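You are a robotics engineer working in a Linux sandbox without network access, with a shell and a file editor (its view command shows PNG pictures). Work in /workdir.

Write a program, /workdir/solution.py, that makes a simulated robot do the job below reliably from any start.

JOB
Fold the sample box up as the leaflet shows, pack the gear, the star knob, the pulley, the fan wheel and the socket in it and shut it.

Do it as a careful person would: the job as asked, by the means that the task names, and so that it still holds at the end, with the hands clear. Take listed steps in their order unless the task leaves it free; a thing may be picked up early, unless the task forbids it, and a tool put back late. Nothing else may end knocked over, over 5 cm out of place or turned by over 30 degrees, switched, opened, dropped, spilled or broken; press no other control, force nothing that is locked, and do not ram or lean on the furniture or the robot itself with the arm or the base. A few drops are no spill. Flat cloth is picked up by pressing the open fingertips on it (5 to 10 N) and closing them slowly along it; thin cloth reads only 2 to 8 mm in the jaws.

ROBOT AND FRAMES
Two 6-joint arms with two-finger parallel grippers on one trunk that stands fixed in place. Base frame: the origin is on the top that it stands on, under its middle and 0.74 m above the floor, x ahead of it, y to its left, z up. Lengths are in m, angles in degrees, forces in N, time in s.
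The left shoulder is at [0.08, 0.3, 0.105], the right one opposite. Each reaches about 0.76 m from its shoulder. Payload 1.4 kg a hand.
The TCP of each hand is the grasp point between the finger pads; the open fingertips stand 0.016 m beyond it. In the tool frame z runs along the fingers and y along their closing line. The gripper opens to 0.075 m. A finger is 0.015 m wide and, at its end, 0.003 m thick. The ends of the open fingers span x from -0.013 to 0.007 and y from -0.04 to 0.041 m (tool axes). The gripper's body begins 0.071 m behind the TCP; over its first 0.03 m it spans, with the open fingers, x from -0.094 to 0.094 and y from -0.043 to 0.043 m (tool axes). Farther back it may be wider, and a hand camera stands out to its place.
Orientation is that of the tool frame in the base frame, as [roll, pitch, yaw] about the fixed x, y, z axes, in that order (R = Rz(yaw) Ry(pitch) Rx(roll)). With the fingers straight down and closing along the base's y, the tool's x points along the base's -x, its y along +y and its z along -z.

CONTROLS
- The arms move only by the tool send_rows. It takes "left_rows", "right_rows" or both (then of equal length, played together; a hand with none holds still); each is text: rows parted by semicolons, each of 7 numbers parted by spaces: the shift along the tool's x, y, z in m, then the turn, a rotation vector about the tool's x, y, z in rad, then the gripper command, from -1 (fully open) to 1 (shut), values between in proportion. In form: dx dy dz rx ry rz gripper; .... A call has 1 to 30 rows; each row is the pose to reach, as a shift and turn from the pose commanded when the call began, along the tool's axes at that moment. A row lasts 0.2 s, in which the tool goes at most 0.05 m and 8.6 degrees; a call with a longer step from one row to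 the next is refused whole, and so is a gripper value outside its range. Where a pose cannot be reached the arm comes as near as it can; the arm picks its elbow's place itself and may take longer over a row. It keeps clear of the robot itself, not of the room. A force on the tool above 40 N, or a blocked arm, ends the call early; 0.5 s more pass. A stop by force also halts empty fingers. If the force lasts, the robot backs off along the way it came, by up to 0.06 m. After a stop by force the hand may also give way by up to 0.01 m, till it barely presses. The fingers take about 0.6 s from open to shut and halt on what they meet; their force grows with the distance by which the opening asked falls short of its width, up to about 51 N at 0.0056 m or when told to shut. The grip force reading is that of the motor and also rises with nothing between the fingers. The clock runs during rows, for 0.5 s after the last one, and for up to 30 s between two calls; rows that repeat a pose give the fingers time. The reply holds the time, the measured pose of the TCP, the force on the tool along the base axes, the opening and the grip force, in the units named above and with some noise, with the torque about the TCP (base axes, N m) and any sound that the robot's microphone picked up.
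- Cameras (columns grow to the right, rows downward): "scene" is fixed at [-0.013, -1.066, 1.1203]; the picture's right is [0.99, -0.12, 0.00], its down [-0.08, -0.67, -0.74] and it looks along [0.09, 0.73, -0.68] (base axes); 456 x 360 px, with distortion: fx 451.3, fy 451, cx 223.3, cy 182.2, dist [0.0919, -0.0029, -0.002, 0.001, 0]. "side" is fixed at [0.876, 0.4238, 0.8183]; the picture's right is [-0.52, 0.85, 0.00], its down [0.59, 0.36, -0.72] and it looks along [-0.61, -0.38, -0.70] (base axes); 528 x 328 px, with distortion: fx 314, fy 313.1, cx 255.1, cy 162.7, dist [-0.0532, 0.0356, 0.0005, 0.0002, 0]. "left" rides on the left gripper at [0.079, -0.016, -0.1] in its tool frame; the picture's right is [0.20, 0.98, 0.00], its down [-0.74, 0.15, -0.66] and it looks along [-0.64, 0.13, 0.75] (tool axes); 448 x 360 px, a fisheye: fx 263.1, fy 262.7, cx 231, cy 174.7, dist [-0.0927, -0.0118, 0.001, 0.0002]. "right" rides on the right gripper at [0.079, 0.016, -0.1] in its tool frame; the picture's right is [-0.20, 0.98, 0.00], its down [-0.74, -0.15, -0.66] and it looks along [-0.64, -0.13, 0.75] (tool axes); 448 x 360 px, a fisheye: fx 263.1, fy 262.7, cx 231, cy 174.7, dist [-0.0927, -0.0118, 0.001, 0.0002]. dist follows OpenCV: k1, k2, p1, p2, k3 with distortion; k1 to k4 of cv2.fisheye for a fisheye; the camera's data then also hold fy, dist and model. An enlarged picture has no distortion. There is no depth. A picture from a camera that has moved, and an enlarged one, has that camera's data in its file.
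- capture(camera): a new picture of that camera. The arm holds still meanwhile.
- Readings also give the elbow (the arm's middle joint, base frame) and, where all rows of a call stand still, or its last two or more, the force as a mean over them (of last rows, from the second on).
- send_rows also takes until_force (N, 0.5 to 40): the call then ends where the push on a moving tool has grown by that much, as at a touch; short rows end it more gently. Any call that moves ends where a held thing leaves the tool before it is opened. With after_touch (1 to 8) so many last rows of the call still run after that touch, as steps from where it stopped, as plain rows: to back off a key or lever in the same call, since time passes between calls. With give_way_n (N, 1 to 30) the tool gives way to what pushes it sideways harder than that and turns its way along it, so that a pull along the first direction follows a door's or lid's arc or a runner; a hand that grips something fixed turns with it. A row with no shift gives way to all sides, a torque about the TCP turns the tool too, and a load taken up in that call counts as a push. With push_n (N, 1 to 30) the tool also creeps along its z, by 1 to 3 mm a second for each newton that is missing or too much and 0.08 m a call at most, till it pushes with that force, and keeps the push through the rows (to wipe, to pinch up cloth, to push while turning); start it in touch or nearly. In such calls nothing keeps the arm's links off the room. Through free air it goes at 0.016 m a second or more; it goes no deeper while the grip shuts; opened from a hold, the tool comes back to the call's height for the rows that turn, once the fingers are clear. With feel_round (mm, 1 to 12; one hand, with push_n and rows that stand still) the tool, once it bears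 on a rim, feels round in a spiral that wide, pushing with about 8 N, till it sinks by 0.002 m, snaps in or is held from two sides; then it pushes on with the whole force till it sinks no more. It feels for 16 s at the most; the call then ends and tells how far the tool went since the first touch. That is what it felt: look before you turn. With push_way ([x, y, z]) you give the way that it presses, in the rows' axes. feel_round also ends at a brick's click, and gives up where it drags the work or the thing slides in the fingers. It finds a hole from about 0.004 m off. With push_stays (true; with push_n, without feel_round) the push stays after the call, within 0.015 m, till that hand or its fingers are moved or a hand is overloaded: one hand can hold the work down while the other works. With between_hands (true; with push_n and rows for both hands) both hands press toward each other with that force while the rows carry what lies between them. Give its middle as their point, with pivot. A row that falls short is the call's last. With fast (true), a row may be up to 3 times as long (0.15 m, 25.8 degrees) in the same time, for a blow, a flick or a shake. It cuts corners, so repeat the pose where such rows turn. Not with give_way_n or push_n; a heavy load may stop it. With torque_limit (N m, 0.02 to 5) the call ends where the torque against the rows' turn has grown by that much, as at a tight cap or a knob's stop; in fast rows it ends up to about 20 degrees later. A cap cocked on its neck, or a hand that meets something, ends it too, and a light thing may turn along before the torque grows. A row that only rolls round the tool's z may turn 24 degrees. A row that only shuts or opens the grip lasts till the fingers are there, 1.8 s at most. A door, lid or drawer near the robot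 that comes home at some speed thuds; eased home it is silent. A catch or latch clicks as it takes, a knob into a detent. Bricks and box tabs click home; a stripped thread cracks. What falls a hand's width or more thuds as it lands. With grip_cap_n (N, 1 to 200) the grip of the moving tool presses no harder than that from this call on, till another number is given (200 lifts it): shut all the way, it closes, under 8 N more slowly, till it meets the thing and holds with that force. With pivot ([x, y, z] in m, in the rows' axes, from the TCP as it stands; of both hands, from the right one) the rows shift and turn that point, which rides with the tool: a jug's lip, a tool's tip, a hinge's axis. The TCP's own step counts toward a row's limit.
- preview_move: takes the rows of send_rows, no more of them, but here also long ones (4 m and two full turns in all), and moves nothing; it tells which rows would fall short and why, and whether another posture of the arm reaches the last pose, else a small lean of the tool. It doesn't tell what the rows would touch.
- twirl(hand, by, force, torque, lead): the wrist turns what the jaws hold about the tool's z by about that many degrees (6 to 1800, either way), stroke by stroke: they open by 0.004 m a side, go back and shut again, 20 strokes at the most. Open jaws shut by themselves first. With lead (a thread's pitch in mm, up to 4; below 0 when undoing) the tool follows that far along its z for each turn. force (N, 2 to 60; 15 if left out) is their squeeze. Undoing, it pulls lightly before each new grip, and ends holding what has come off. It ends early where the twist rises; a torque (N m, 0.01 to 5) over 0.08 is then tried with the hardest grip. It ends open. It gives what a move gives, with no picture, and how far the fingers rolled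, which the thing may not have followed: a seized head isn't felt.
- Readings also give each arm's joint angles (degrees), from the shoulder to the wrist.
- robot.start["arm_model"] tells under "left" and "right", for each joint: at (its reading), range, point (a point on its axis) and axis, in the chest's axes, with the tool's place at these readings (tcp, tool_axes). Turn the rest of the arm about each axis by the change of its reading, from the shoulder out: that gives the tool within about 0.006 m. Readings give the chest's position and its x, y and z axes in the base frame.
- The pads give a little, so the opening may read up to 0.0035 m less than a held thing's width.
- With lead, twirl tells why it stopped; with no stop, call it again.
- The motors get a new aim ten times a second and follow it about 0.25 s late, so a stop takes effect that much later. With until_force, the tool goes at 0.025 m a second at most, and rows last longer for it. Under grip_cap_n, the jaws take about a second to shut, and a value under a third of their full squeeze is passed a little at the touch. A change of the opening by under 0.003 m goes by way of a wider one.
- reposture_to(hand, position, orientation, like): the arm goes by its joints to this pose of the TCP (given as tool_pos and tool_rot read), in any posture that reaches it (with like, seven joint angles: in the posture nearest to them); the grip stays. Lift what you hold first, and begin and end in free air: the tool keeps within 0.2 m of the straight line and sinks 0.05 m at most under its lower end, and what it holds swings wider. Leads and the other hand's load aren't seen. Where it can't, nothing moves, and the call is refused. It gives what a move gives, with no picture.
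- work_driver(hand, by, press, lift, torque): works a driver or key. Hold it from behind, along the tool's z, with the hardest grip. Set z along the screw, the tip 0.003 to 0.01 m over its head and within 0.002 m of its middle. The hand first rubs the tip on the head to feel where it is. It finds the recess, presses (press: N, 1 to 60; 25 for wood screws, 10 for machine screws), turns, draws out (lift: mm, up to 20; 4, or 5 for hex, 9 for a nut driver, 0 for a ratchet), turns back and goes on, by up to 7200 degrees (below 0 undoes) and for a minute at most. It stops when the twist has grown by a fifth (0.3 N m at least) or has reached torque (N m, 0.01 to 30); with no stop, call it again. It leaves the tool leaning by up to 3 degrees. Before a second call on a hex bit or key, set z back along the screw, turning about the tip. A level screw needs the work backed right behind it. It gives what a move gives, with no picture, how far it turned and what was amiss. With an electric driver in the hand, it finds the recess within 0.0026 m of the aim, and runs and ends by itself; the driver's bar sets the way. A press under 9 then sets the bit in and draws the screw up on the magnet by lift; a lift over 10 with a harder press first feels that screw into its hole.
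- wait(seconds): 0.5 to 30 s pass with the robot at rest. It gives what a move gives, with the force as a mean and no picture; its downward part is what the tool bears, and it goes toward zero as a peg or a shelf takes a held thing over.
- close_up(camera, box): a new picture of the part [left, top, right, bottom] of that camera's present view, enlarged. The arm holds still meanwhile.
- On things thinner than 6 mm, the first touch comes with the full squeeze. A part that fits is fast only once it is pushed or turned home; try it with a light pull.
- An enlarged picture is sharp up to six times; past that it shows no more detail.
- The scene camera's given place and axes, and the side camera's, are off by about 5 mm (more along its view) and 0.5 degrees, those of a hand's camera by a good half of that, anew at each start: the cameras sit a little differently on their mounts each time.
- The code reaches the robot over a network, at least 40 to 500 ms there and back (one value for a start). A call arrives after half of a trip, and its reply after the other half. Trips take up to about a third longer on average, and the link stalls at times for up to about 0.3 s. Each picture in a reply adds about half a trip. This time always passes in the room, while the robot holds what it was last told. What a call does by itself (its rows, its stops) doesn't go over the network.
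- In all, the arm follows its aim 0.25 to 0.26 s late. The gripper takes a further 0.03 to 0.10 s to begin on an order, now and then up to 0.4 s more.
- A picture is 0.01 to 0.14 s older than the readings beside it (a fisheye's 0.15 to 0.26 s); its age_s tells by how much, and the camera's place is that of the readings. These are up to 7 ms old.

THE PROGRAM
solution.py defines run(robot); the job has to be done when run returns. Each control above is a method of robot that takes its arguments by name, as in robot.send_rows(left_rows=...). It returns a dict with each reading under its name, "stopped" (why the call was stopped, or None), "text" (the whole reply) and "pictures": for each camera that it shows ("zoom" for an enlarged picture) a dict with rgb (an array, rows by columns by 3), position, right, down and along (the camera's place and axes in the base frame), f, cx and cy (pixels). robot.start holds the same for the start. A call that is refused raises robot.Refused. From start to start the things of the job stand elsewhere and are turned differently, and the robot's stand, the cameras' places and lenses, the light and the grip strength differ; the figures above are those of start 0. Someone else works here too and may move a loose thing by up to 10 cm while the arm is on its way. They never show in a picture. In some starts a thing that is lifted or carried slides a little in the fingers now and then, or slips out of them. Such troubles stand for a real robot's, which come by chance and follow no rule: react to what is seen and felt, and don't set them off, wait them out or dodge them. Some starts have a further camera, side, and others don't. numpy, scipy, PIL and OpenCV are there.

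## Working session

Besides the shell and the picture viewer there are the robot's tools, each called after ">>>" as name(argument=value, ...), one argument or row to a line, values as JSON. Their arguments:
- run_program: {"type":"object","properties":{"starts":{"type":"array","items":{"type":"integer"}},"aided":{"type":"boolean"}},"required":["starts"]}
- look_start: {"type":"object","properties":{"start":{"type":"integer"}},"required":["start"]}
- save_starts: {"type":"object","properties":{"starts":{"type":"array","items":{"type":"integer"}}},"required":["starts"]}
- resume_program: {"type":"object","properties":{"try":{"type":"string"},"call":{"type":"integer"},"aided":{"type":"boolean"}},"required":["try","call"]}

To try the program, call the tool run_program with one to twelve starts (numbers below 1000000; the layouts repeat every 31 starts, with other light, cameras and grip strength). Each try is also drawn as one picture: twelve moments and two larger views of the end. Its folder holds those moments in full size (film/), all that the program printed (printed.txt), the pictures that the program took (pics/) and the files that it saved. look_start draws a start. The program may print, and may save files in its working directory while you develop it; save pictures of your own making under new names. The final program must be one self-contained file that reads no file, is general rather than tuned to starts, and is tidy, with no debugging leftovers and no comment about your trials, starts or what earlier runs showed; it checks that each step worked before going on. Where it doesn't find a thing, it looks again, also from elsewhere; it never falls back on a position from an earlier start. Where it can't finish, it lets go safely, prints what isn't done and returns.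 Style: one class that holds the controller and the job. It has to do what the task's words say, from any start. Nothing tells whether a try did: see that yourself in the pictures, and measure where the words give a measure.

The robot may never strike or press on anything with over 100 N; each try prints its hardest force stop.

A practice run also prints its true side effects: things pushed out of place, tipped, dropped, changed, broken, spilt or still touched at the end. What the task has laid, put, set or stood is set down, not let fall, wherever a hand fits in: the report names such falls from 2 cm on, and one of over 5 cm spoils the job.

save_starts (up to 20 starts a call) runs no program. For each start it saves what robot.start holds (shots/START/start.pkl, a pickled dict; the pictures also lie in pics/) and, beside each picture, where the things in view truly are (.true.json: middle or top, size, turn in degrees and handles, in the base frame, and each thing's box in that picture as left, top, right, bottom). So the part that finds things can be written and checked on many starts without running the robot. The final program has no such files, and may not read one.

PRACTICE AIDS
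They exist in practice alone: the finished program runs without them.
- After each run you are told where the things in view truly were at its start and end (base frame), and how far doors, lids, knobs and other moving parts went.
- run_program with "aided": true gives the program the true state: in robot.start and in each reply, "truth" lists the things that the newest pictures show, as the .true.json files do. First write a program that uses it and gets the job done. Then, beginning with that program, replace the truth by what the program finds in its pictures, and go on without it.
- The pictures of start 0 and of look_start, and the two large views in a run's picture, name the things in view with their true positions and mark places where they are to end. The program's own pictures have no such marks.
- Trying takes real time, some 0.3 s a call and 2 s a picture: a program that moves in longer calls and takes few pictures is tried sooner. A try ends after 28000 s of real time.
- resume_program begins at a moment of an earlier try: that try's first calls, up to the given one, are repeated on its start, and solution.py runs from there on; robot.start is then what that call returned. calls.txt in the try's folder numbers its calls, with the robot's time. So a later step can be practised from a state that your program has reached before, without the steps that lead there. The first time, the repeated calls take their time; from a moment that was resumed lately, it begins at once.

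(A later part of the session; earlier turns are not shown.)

```bash
cd /workdir; cat solution.py; cat mk.sh; wc -l src/*.py devbot.py mock.py
```

```text
import sys;sys.path.insert(0,'/workdir')
from devbot import *
def run(robot):
    b=Dev(robot);b.cheat=True;b.tmax=1100;b.go()
cd /workdir; cat src/[a-z]_*.py > core.py
   326 src/a_geo.py
   326 src/b_see.py
   342 src/c_ctl.py
   199 src/d_look.py
   352 src/e_fold.py
    84 src/f_pack.py
   158 src/g_job.py
   129 devbot.py
    43 mock.py
  1959 total
```

```bash
cd /workdir; cat src/a_geo.py; cat devbot.py
```

```text
"""Fold a roll-end mailer box, pack five parts in it and shut it.

Lengths are in mm, angles in degrees (joint angles in rad), forces in N. A hand's pose is that of its
fingertips. The box frame lies under the middle of the box's floor, with y toward the lid and z up.
"""
import re
from collections import namedtuple
from copy import copy
from itertools import product

import cv2
import numpy as np
from scipy.ndimage import gaussian_filter, map_coordinates, maximum_filter
from scipy.optimize import least_squares
from scipy.spatial.distance import cdist

X, Y, Z = np.eye(3)


# ---------------------------------------------------------------- poses

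def unit(v):
    v = np.asarray(v, float)
    return v / np.linalg.norm(v, axis=-1, keepdims=True)


def cross(a, b):
    return np.array([a[1] * b[2] - a[2] * b[1], a[2] * b[0] - a[0] * b[2], a[0] * b[1] - a[1] * b[0]], float)


def sin(degrees):
    return np.sin(np.radians(degrees))


def cos(degrees):
    return np.cos(np.radians(degrees))


def heading(degrees):
    return np.array([cos(degrees), sin(degrees), 0.0])


def bearing(v):
    return np.degrees(np.arctan2(v[1], v[0]))


def leaning(toward, lean):
    """The direction that leans from straight down toward a bearing."""
    return heading(toward) * sin(lean) - Z * cos(lean)


def spin(axis, radians):
    """Rotation matrices about coordinate axis 0, 1 or 2."""
    i, j = (axis + 1) % 3, (axis + 2) % 3
    R = np.zeros(np.shape(radians) + (3, 3))
    R[..., axis, axis] = 1
    R[..., i, i] = R[..., j, j] = np.cos(radians)
    R[..., j, i] = np.sin(radians)
    R[..., i, j] = -R[..., j, i]
    return R


def from_rotvec(v):
    return cv2.Rodrigues(np.array(v, float))[0]


def to_rotvec(R):
    return cv2.Rodrigues(np.array(R, float))[0].ravel()


def pose(R=np.eye(3), p=(0, 0, 0)):
    T = np.zeros(np.shape(R)[:-2] + (4, 4))
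    T[..., :3, :3], T[..., :3, 3], T[..., 3, 3] = R, p, 1
    return T


def flat_pose(x, y, yaw):
    return pose(spin(2, np.radians(yaw)), (x, y, 0))


def nudge(v):
    """The pose made of a shift and a rotation vector."""
    return pose(from_rotvec(v[3:]), v[:3])


def tool(p, z=-Z, x=X):
    """A hand's pose: fingertips at p, fingers along z, the camera's side toward x."""
    z = unit(z)
    x = unit(x - z * (x @ z))
    return pose(np.array([x, cross(z, x), z]).T, p)


def ray(angle):
    """A direction in the box's long section: 0 is toward its front, 90 is up."""
    return Z * sin(angle) - Y * cos(angle)


def shifted(T, d):
    return pose(T[:3, :3], T[:3, 3] + d)


def apply(T, points):
    return np.asarray(points, float) @ T[:3, :3].T + T[:3, 3]


def blend(A, B, t):
    return pose(A[:3, :3] @ from_rotvec(t * to_rotvec(A[:3, :3].T @ B[:3, :3])), A[:3, 3] + t * (B[:3, 3] - A[:3, 3]))


def apart(A, B):
    """Distance and angle between two poses."""
    return np.linalg.norm(A[:3, 3] - B[:3, 3]), np.degrees(np.linalg.norm(to_rotvec(A[:3, :3].T @ B[:3, :3])))


inv = np.linalg.inv


# ---------------------------------------------------------------- the arms

Arm = namedtuple('Arm', 'sign foot offsets')

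HANDS = ('left', 'right')
OTHER = {'left': 'right', 'right': 'left'}
SIGN = {'left': 1, 'right': -1}
FOOT = {hand: np.array([60.0, 300.0 * sign, 0.0]) for hand, sign in SIGN.items()}
NOMINAL = {hand: Arm(sign, pose(p=FOOT[hand]), np.zeros(6)) for hand, sign in SIGN.items()}
FOOT_TILT = np.array([0, 0, 0, 0, np.radians(-0.85), 0])
LIMITS = np.radians([[-148, 173], [-38, 118], [26, 175], [-88, 88], [2, 178], [-118, 118]])
STIFFNESS = np.array([100, 270, 270, 20, 20, 15]) * 1000.0
SHOULDER = np.array([20, 0, 105.2])
UPPER_ARM, FOREARM, BEND, WRIST_LINK = 264.0, np.hypot(245, 60), np.arctan2(60, 245), 74.0
WRIST = np.array([-44.1, 0, -182.3])
FLIP = np.diag([-1.0, 1, -1])
TIP_TO_TCP = pose(p=(0, 0, -16))
OPEN = 75.0


def ball_row(link, first, last, count):
    return [(link, *ball) for ball in np.linspace(first, last, count)]


# Balls (link, x, y, z, radius) that cover upper arm, forearm, wrist and hand, without the fingers.
BALLS = np.array(
    ball_row(0, (0, 0, 0, 45), (264, 0, 0, 45), 2) + ball_row(0, (50, 0, 0, 33), (215, 0, 0, 33), 5)
    + ball_row(1, (50, 0, 60, 44), (245, 0, 60, 46), 2) + ball_row(1, (90, 0, 60, 36), (210, 0, 60, 36), 4)
    + [(2, 0, 0, 0, 42), (2, 42, 0, 0, 38), (2, 70, 0, 0, 41), (2, 42, 0, 42, 30)]
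    + ball_row(3, (-44, 0, -150, 33), (-44, 0, -105, 33), 3) + [(3, -85, 0, -105, 20)]
    + [(3, x, y, -85, 18) for x in (-82, -56, -30, -6) for y in (-32, 0, 32)]
    + ball_row(3, (5, 0, -122, 9), (60, 0, -122, 9), 5) + [(3, 82, 0, -120, 22)])
RADII = BALLS[:, 4]
POST = np.array([(42 if z < 110 else 28) * heading(a) + z * Z for a in range(-90, 91, 60) for z in range(10, 300, 32)])
FIXED_BALLS = np.array([(0, 0, z, 45 if z < 50 else 22) for z in range(10, 800, 22)]
                       + [(*FOOT[hand][:2], z, 48) for hand in HANDS for z in (25, 65)])
FINGER_BALLS = np.array([(0, 1, -5, 8), (-5, 2, -16, 13), (-13, 4, -31, 20), (-20, 8, -52, 26), (-55, 12, -66, 22), (-12, 22, -80, 24)])
FINGER_OUTLINE = np.array([(-35.1, 0, -39), (-6.8, 0, 0), (6.5, 0, 0), (6.5, 2, 0), (7, 6.9, -30)])
FINGER_CORNERS = np.array([(x, y * side, z) for x, y, z in ((6, 2, 0), (-6, 2, 0), (7, 6.5, -30), (-34, 3, -30)) for side in (1, -1)])


def link_poses(arm, q):
    """Poses of upper arm, forearm, wrist and fingertips for the motors' angles q (..., 6)."""
    q1, q2, q3, q4, q5, q6 = np.moveaxis(q + arm.offsets, -1, 0)
    swing = arm.foot[:3, :3] @ spin(2, -arm.sign * q1)

    def along(pitch, length):
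        return (swing @ spin(1, pitch))[..., 2] * length

    shoulder = arm.foot[:3, 3] + swing @ SHOULDER
    elbow = shoulder + along(q2, UPPER_ARM)
    wrist = elbow + along(q2 + q3 - BEND, FOREARM) + along(q2 + q3 + q4, WRIST_LINK)
    pitched = swing @ spin(1, q2 + q3 + q4 - np.pi)
    R = pitched @ spin(0, arm.sign * (q5 - np.pi / 2)) @ spin(2, arm.sign * q6) @ FLIP
    return np.stack([pose(swing @ spin(1, q2 - np.pi / 2), shoulder), pose(swing @ spin(1, q2 + q3 - np.pi / 2), elbow),
                     pose(pitched, wrist), pose(R, wrist - R @ WRIST)], -3)


def forward(arm, q):
    return link_poses(arm, q)[..., 3, :, :]


def inverse(arm, T):
    """The motors' angles for fingertip poses T (..., 4, 4); out of reach, the elbow is straighter than its limit."""
    T = inv(arm.foot) @ T
    x, y, z = np.moveaxis(T[..., :3, :3] @ WRIST + T[..., :3, 3], -1, 0)
    swing = np.arctan2(y, x)
    M = spin(2, -swing) @ T[..., :3, :3] @ FLIP
    pitch = (np.arctan2(M[..., 0, 2], M[..., 2, 2]) + 1.4 * np.pi) % (2 * np.pi) - 0.4 * np.pi
    out = np.hypot(x, y) - WRIST_LINK * np.sin(pitch) - SHOULDER[0]
    up = z - WRIST_LINK * np.cos(pitch) - SHOULDER[2]
    stretch = (out ** 2 + up ** 2 - UPPER_ARM ** 2 - FOREARM ** 2) / (2 * UPPER_ARM * FOREARM)
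    elbow = np.arccos(np.clip(stretch, -1, 1))
    q2 = np.arctan2(out, up) - np.arctan2(FOREARM * np.sin(elbow), UPPER_ARM + FOREARM * np.cos(elbow))
    q3 = elbow + BEND
    return np.stack([-arm.sign * swing, q2, q3, pitch - q2 - q3,
                     np.pi / 2 - arm.sign * np.arcsin(np.clip(M[..., 1, 2], -1, 1)),
                     arm.sign * np.arctan2(M[..., 1, 0], M[..., 1, 1])], -1) - arm.offsets


def joint_room(q):
    return np.minimum(q - LIMITS[:, 0], LIMITS[:, 1] - q).min(-1)


def give(arm, q, force):
    """How far the soft joints give when the fingertips exert this force."""
    tips = forward(arm, q + np.vstack([np.zeros(6), 1e-4 * np.eye(6)]))[:, :3, 3]
    return (tips[1:] - tips[0]) @ force / 1e-4 / STIFFNESS


def ball_centres(arm, q):
    links = link_poses(arm, q)[..., BALLS[:, 0].astype(int), :3, :]
    return (links[..., :3] @ BALLS[:, 1:4, None])[..., 0] + links[..., 3]


def ball_gap(many, others):
    """Least gap between each set of balls in many (..., balls, 3) and all the sets in others."""
    others = others.reshape(-1, 3)
    gaps = cdist(many.reshape(-1, 3), others) - np.tile(RADII, len(others) // len(RADII))
    return (gaps.min(1).reshape(many.shape[:-1]) - RADII).min(-1)


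def own_gap(balls):
    """Least gap between an arm's hand and its upper arm, for each set of balls."""
    hand, upper = BALLS[:, 0] == 3, BALLS[:, 0] == 0
    distance = np.linalg.norm(balls[:, hand, None] - balls[:, None, upper], axis=-1)
    return (distance - RADII[hand, None] - RADII[upper]).min((1, 2))


def hand_gap(T, width, points):
    """Least gap between the points and the fingers and palm, for each pose in T (n, 4, 4)."""
    x, y, z = np.moveaxis((points - T[:, None, :3, 3]) @ T[:, :3, :3], -1, 0)
    half = np.reshape(width, (-1, 1)) / 2
    y = np.abs(y) - half
    finger = [z, -z - 75, x - 7, (-x - np.interp(-z, [0, 50, 68], [7, 55, 97])) * 0.74,
              y - np.interp(-z, [0, 28, 50, 72], [2.5, 6.5, 17, 27]), -y - 9 * (half < 2)]
    palm = [z + 70, -z - 112, x - 9, -x - 100, y - np.maximum(30, 47 - half)]
    return np.minimum(np.max(finger, 0), np.max(palm, 0)).min(-1)


# ---------------------------------------------------------------- the box

CARD = 3.0
Panel = namedtuple('Panel', 'parent hinge out outline')


def panel(parent, hinge, out, outline, side=0):
    """A panel in the flat blank. With side -1 or 1 it is a left or right one, else outline is its right half."""
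    if not side:
        outline = outline + [(-x, y) for x, y in outline[::-1]]
    mirror = np.array([side or 1, 1, 1])
    outline = np.array([(x, y, CARD / 2) for x, y in outline])[::side or 1]
    return Panel(parent, mirror * (*hinge, CARD / 2), mirror * (*out, 0.0), mirror * outline)


PANELS = {
    'floor': panel(None, (0, 76.5), (0, -1), [(86.5, -76.5), (86.5, 76.5)]),
    'front wall': panel('floor', (0, -76.5), (0, -1), [(86.5, -121.7), (86.5, -76.5)]),
    'wall top': panel('front wall', (0, -121.7), (0, -1), [(83.5, -128.4), (83.5, -121.7)]),
    'inner wall': panel('wall top', (0, -128.4), (0, -1),
                        [(33, -170.5), (34, -173.5), (65, -173.5), (66, -170.5), (81.5, -170.5), (83.5, -128.4)]),
    'back wall': panel('floor', (0, 76.5), (0, 1), [(86.5, 76.5), (86.5, 121.6)]),
    'lid': panel('back wall', (0, 121.6), (0, 1), [(82, 121.6), (82, 264.5)]),
    'lid flap': panel('lid', (0, 264.5), (0, 1), [(78, 264.5), (65, 300.5)]),
}
for _name, _side in (('left', -1), ('right', 1)):
    PANELS[f'{_name} side'] = panel(
        'floor', (86.5, 0), (1, 0), [(86.5, -73.2), (132, -73.2), (132, 73.2), (86.5, 73.2)], _side)
    PANELS[f'{_name} front ear'] = panel(
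        f'{_name} side', (110, -73.2), (0, -1),
        [(89.5, -73.2), (90, -131), (120, -131), (130.5, -112.5), (130.5, -73.2)], _side)
    PANELS[f'{_name} back ear'] = panel(
        f'{_name} side', (110, 73.2), (0, 1),
        [(130.5, 73.2), (130, 106.5), (119.5, 124.7), (89.5, 124.7), (89.5, 73.2)], _side)
    PANELS[f'{_name} lid wing'] = panel(
        'lid', (82, 204), (1, 0),
        [(82, 127), (92, 129.5), (101, 137), (110, 149.5), (118.5, 166.5), (118.5, 242), (82, 256.5)], _side)

FLAT = dict.fromkeys(PANELS, 0.0)
TRAY = ['left side', 'right side', 'left front ear', 'right front ear', 'front wall', 'wall top', 'inner wall']
LIFTED = 12

# Where each part goes in the box.
SPOTS = {'gear': (-46, 33), 'star knob': (46, 33), 'pulley': (-46, -29), 'fan wheel': (46, -29), 'socket': (0, 2)}
PART_HEIGHT, BOARD_HEIGHT = 18.0, 8.0


def panel_poses(folds):
    """How each panel has moved from its place in the flat blank. The floor's angle is its tilt about its rear edge."""
    poses = {}
    for name, p in PANELS.items():
        R = from_rotvec(cross(p.out, Z) * np.radians(folds[name]))
        poses[name] = poses.get(p.parent, np.eye(4)) @ pose(R, p.hinge - R @ p.hinge)
    return poses


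def reach_of(name):
    """How far a panel extends from its crease."""
    p = PANELS[name]
    return ((p.outline - p.hinge) @ p.out).max()


def family(name):
    """A panel and all that hang on it."""
    return [name] + [n for child, p in PANELS.items() if p.parent == name for n in family(child)]


def dots_on(outline):
    """Points all over a panel."""
    rim = [np.linspace(a, b, int(np.linalg.norm(b - a) / 9) + 1, endpoint=False)
           for a, b in zip(outline, np.roll(outline, -1, 0))]
    (x0, y0, _), (x1, y1, _) = outline.min(0), outline.max(0)
    inside = [(x, y, CARD / 2) for x, y in product(np.arange(x0, x1, 16), np.arange(y0, y1, 16))
              if cv2.pointPolygonTest(outline[:, :2].astype(np.float32), (x, y), True) > 5]
    return np.vstack(rim + inside)


DOTS = {name: dots_on(p.outline) for name, p in PANELS.items()}


def crease_moment(name, angle):
    """The moment (N mm) with which a crease resists being folded this far for the first time."""
    stiffness = 68 if name.endswith('ear') else 210 if name.endswith('wing') else 130 if name.endswith('flap') else 250
    return stiffness * np.radians(0.4 * angle + 7)


def sprung_back(angle):
    """Where a panel comes to rest after it was folded this far."""
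    return 0.62 * (angle - 12)
import os
os.environ.setdefault('OMP_NUM_THREADS','1');os.environ.setdefault('OPENBLAS_NUM_THREADS','1')
import sys,pickle,time,json,traceback
sys.path.insert(0,'/workdir')
from core import *
import core
cv2.setNumThreads(1)
np.set_printoptions(formatter={'float_kind':lambda v:'%.0f'%v if abs(v)>=20 else '%.1f'%v},linewidth=200)
def short(n): return ''.join(w[0] for w in n.split())
def slim(r): return {k:v for k,v in r.items() if k not in('pictures','truth','text','arm_model')}
def true_box(T,folds):
    "box pose (or None) and the folds that the truth T (dict by name) tells"
    T={k[11:]:t for k,t in T.items() if k.startswith('sample box')}
    ang={k:t['now'] for k,t in T.items() if 'now' in t}
    if '' not in T: return None,ang
    f={**folds,**ang};tilt=T['']['tilt'] if T['']['tilt']>2 and f['back wall']>10 and T['']['centre'][2]>.005 else 0.
    P=panel_poses({**f,'floor':tilt});A=[apply(P['floor'],(0,0,1.5))[:2]];B=[T['']['centre'][:2]];y0=T['']['yaw'];ang['floor']=tilt
    if tilt>20 and f['lid']<5: ang['back wall']=tilt;ang['lid']=0.
    for k in('left side','right side','front wall','back wall'):
        if k in T: A.append(apply(P['floor'],PANELS[k].hinge)[:2]);B.append(T[k]['pivot'][:2])
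    A=np.array(A);B=np.array(B)*1e3
    x=least_squares(lambda x:np.r_[((A@spin(2,np.radians(x[2]))[:2,:2].T+x[:2]-B)/.3).ravel(),(x[2]-y0)/.3],[*B[0],y0]).x
    if T['']['tilt']>1 and not tilt: ang['TILT']=T['']['tilt']
    return flat_pose(*x),ang
def errs(box,folds,tb,ang,least=3):
    o=''
    if tb is not None: D=inv(tb)@box;o='box %s %.1f '%(D[:2,3],bearing(D[:,0]))
    return o+' '.join('%s%+d'%(short(k),folds[k]-v) for k,v in ang.items() if k in folds and abs(folds[k]-v)>least)
class Stop(Exception): pass
class Dev(BoxPacker):
    cheat=False;quiet=True;notepics=True;until=None;tmax=1e9
    def __init__(s,robot,prev=None,n=None):
        s.n=0;s.log=[];s.looks=[];s.truth={};s.fresh={};s.seen={};s.t0=time.time();s.c0=time.process_time()
        if prev:
            s.robot=robot;L=pickle.load(open(f'/workdir/runs/{prev}/log.pkl','rb'));s.restore([l for l in L['calls'] if l['n']==n][0]['state']);s.n=n
            for h in HANDS:
                A=s.arms[h];q=inverse(A,s.aim[h].pose);T=forward(A,inverse(NOMINAL[h],s.commanded[h]))
                if apart(forward(A,q+give(A,q,s.aim[h].force)),T)[0]>2: s.aim[h]=Way(T,s.reading[h+'_width']*1e3);print('aim reset',h)
        else:
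            BoxPacker.__init__(s,robot);s.seen={t['name']:t for t in robot.start.get('truth') or []}
            s.log.append(dict(n=0,control='start',r=slim(robot.start),truth=robot.start.get('truth'),pics={c:{k:v for k,v in p.items() if k!='rgb'} for c,p in robot.start['pictures'].items()}))
    def state(s):
        d={k:v for k,v in s.__dict__.items() if k not in('robot','log','looks','t0','c0','lenses','reading','fresh','seen','cheat','notepics','until','tmax')}
        return pickle.dumps(d|dict(reading=slim(s.reading),lenses={c:{**p,'rgb':p['rgb'].shape} for c,p in s.lenses.items()}))
    def restore(s,state):
        s.__dict__.update(pickle.loads(state));s.lenses={c:{**p,'rgb':np.broadcast_to(np.uint8(0),p['rgb'])} for c,p in s.lenses.items()}
    def snap(s):
        if s.log: s.log[-1]['state']=s.state()
    def call(s,control,**a):
        if s.log and 'state' not in s.log[-1]: s.snap()
        if s.reading['time']>s.tmax: raise Stop
        r=BoxPacker.call(s,control,**a);s.n+=1
        s.fresh={t['name']:t for t in r.get('truth') or []}
        if control in('capture','close_up'): s.seen.update(s.fresh)
        s.log.append(dict(n=s.n,control=control,camera=a.get('camera'),r=slim(s.reading),truth=r.get('truth') if control in('capture','close_up') else None,pics={c:{k:v for k,v in p.items() if k!='rgb'} for c,p in (r.get('pictures') or {}).items()}))
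        if control in('send_rows','wait'):
            for t in r['text'].split('\n'):
                if not t.startswith(('left_','right_','time','chest','left joints','right joints','stops so far')) and t.strip(): print('  >>',s.n,t[:160])
        return r
    def save(s): s.snap();pickle.dump(dict(calls=s.log,looks=s.looks),open('log.pkl','wb'));print('end n %d t %.0f real %.0f cpu %.0f'%(s.n,s.reading['time'],time.time()-s.t0,time.process_time()-s.c0))
    def mark(s,t):
        s.last=t;s.snap();print('== MARK',s.n,t,'t=%.0f cpu=%.0f'%(s.reading['time'],time.process_time()-s.c0))
        if t==s.until: raise Stop
    def changes(s,T):
        tb,ang=true_box(T,{**s.folds,**s.truth});ch={k:v for k,v in ang.items() if abs(v-s.truth.get(k,0))>1.5};s.truth.update(ch);o=''
        if tb is not None and s.box is not None:
            D=inv(s.box)@tb
            if apart(D,np.eye(4))[0]>2.5 or apart(D,np.eye(4))[1]>1.5: o='moved %s %.0f '%(D[:2,3],bearing(D[:,0]))
        return tb,ang,o+' '.join('%s=%d'%(short(k),v) for k,v in sorted(ch.items()))
    def look(s,*a,**k):
        rec=dict(n=s.n,state=s.state(),a=a,k=k);s.looks.append(rec);s.seen={};before=s.box;c=time.process_time();fail=None
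        try:
            if s.cheat: s.share=s.understand(s.box_views(),a[0] if a else ())
            else: BoxPacker.look(s,*a,**k)
        except Trouble as e: fail=e
        now,s.box=s.box,before;tb,ang,o=s.changes(s.seen);s.box=now;rec.update(last=s.n,box=tb,folds=ang)
        print(s.n,'look',o,'| err',errs(s.box,s.folds,tb,ang),'share %.2f cpu %.1f'%(getattr(s,'share',0),time.process_time()-c))
        if s.cheat:
            if tb is not None: s.box=tb
            s.folds.update({k:v for k,v in ang.items() if k in PANELS})
        if fail: raise fail
    def understand(s,*a,**k):
        s.share=BoxPacker.understand(s,*a,**k);return s.share
    def survey(s):
        BoxPacker.survey(s);tb,ang,_=s.changes(s.seen);T=s.seen
        print('survey',errs(s.box,s.folds,tb,ang),'edge %.0f %.0f'%(bearing(s.outward),s.edge),'at',s.box[:2,3],'%.0f'%bearing(s.box[:,0]),s.fixed)
        print('  offsets',*((np.degrees(s.arms[h].offsets),s.arms[h].foot[:3,3]-FOOT[h]) for h in HANDS))
        if 'sample board' in T: print('  board',s.board.mean(0)-np.array(T['sample board']['centre'][:2])*1e3,s.part_errs())
        s.mark('survey')
    def part_errs(s,names=None):
        return ' '.join('%s %s'%(short(k),p.place[:2]-np.array(s.seen[k]['centre'][:2])*1e3)+(' yaw %.0f'%((p.yaw-s.seen[k]['yaw']+90)%180-90) if k=='socket' else '') for k,p in s.parts.items() if k in s.seen and (not names or k in names))
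    def spot_part(s,name,views,middle,radius):
        r=BoxPacker.spot_part(s,name,views,middle,radius);t=s.seen.get(name)
        print(s.n,'spot',name,r,s.part_errs([name]),t and ('in box %s z %s tilt %s'%(apply(inv(s.box),np.array(t['centre'])*1e3)[:2],t['foot_top_z'],t['tilt'])));return r
    def note(s,txt,hand=None,pic=True):
        o=''
        if hand:
            T=s.tip(hand);o='%s at %s lag %s F %s w %.1f '%(hand[0],T[:3,3],s.aimed(hand).pose[:3,3]-T[:3,3],np.array(s.reading[hand+'_ft_force'])@s.box[:3,:3],s.width(hand))
            if pic and s.notepics:
                c=s.fixed[-1];p=s.lenses[c];size=np.array(p['rgb'].shape[1::-1]);uv=pixels(View(p,s.mounts[c],*[None]*4),s.corners())
                half=size/2*np.clip(((np.ptp(uv,axis=0)+14)/size).max(),1/6,1);mid=np.clip((uv.min(0)+uv.max(0))/2,half,size-half)
                s.call('close_up',camera=c,box=[int(round(n)) for n in(*mid-half,*mid+half)]);o+=s.changes(s.fresh)[2]
        print(s.n,txt,o)
    def take_up(s,plan):
        w,h=plan.work,plan.hold
        print('  plan %s m%.2f: %s %s'%(' '.join(map(short,plan.result)),plan.merit,w.hand[0],w.choice),'| %s %s %s'%(h.hand[0],h.choice,h.ways[1].pose[:2,3]) if h else '')
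        BoxPacker.take_up(s,plan)
        if s.holder: print('  holder',s.holder[0],'z %.1f'%s.tip(s.holder)[2,3],'lean %.0f'%np.degrees(np.arccos(-s.tip(s.holder)[2,2])),'F',np.array(s.reading[s.holder+'_ft_force']))
    def go(s,first=0):
        out=sys.stdout
        if s.quiet: sys.stdout=open('dev.txt','w',buffering=1)
        s.end='?'
        try:
            if s.board is None: s.survey()
            for stage in s.stages()[first:]: s.work_through(*stage)
            s.end='DONE';s.back_off()
            for h in HANDS: s.park(h)
        except Stop: s.end='stopped'
        except Trouble as e: s.end='TROUBLE %s'%e
        except Exception as e: traceback.print_exc(file=sys.stdout);s.end='CRASH %r'%e
        finally: print(s.end);s.save();sys.stdout=out;print(s.end,'after',getattr(s,'last',None))
def why(s,options,scenes,n=6):
    out=[]
    for o in options:
        q=inverse(s.arms[o.hand],s.box@np.array([w.pose for w in o.ways]))
        sc=[s.comfort(o.hand,q[k:k+1],o.ways[k].width,scenes[min(k,len(scenes)-1)])[0][0] for k in range(len(q))];k=int(np.argmin(sc))
        b=ball_centres(s.arms[o.hand],q[k]);low=b[:,2]-RADII
        out.append((min(sc),o.hand,o.choice,'way',k,np.degrees(q[k]).round(),'post %.0f low %.0f hand %.0f'%((np.hypot(b[:,0],b[:,1])-RADII-np.where(low<120,55,30)).min(),low.min(),hand_gap((s.box@o.ways[k].pose)[None],o.ways[k].width,scenes[min(k,len(scenes)-1)])[0]),np.round(sc,1)))
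    for x in sorted(out,key=lambda x:-x[0])[:n]: print('     ',*x[1:])
```

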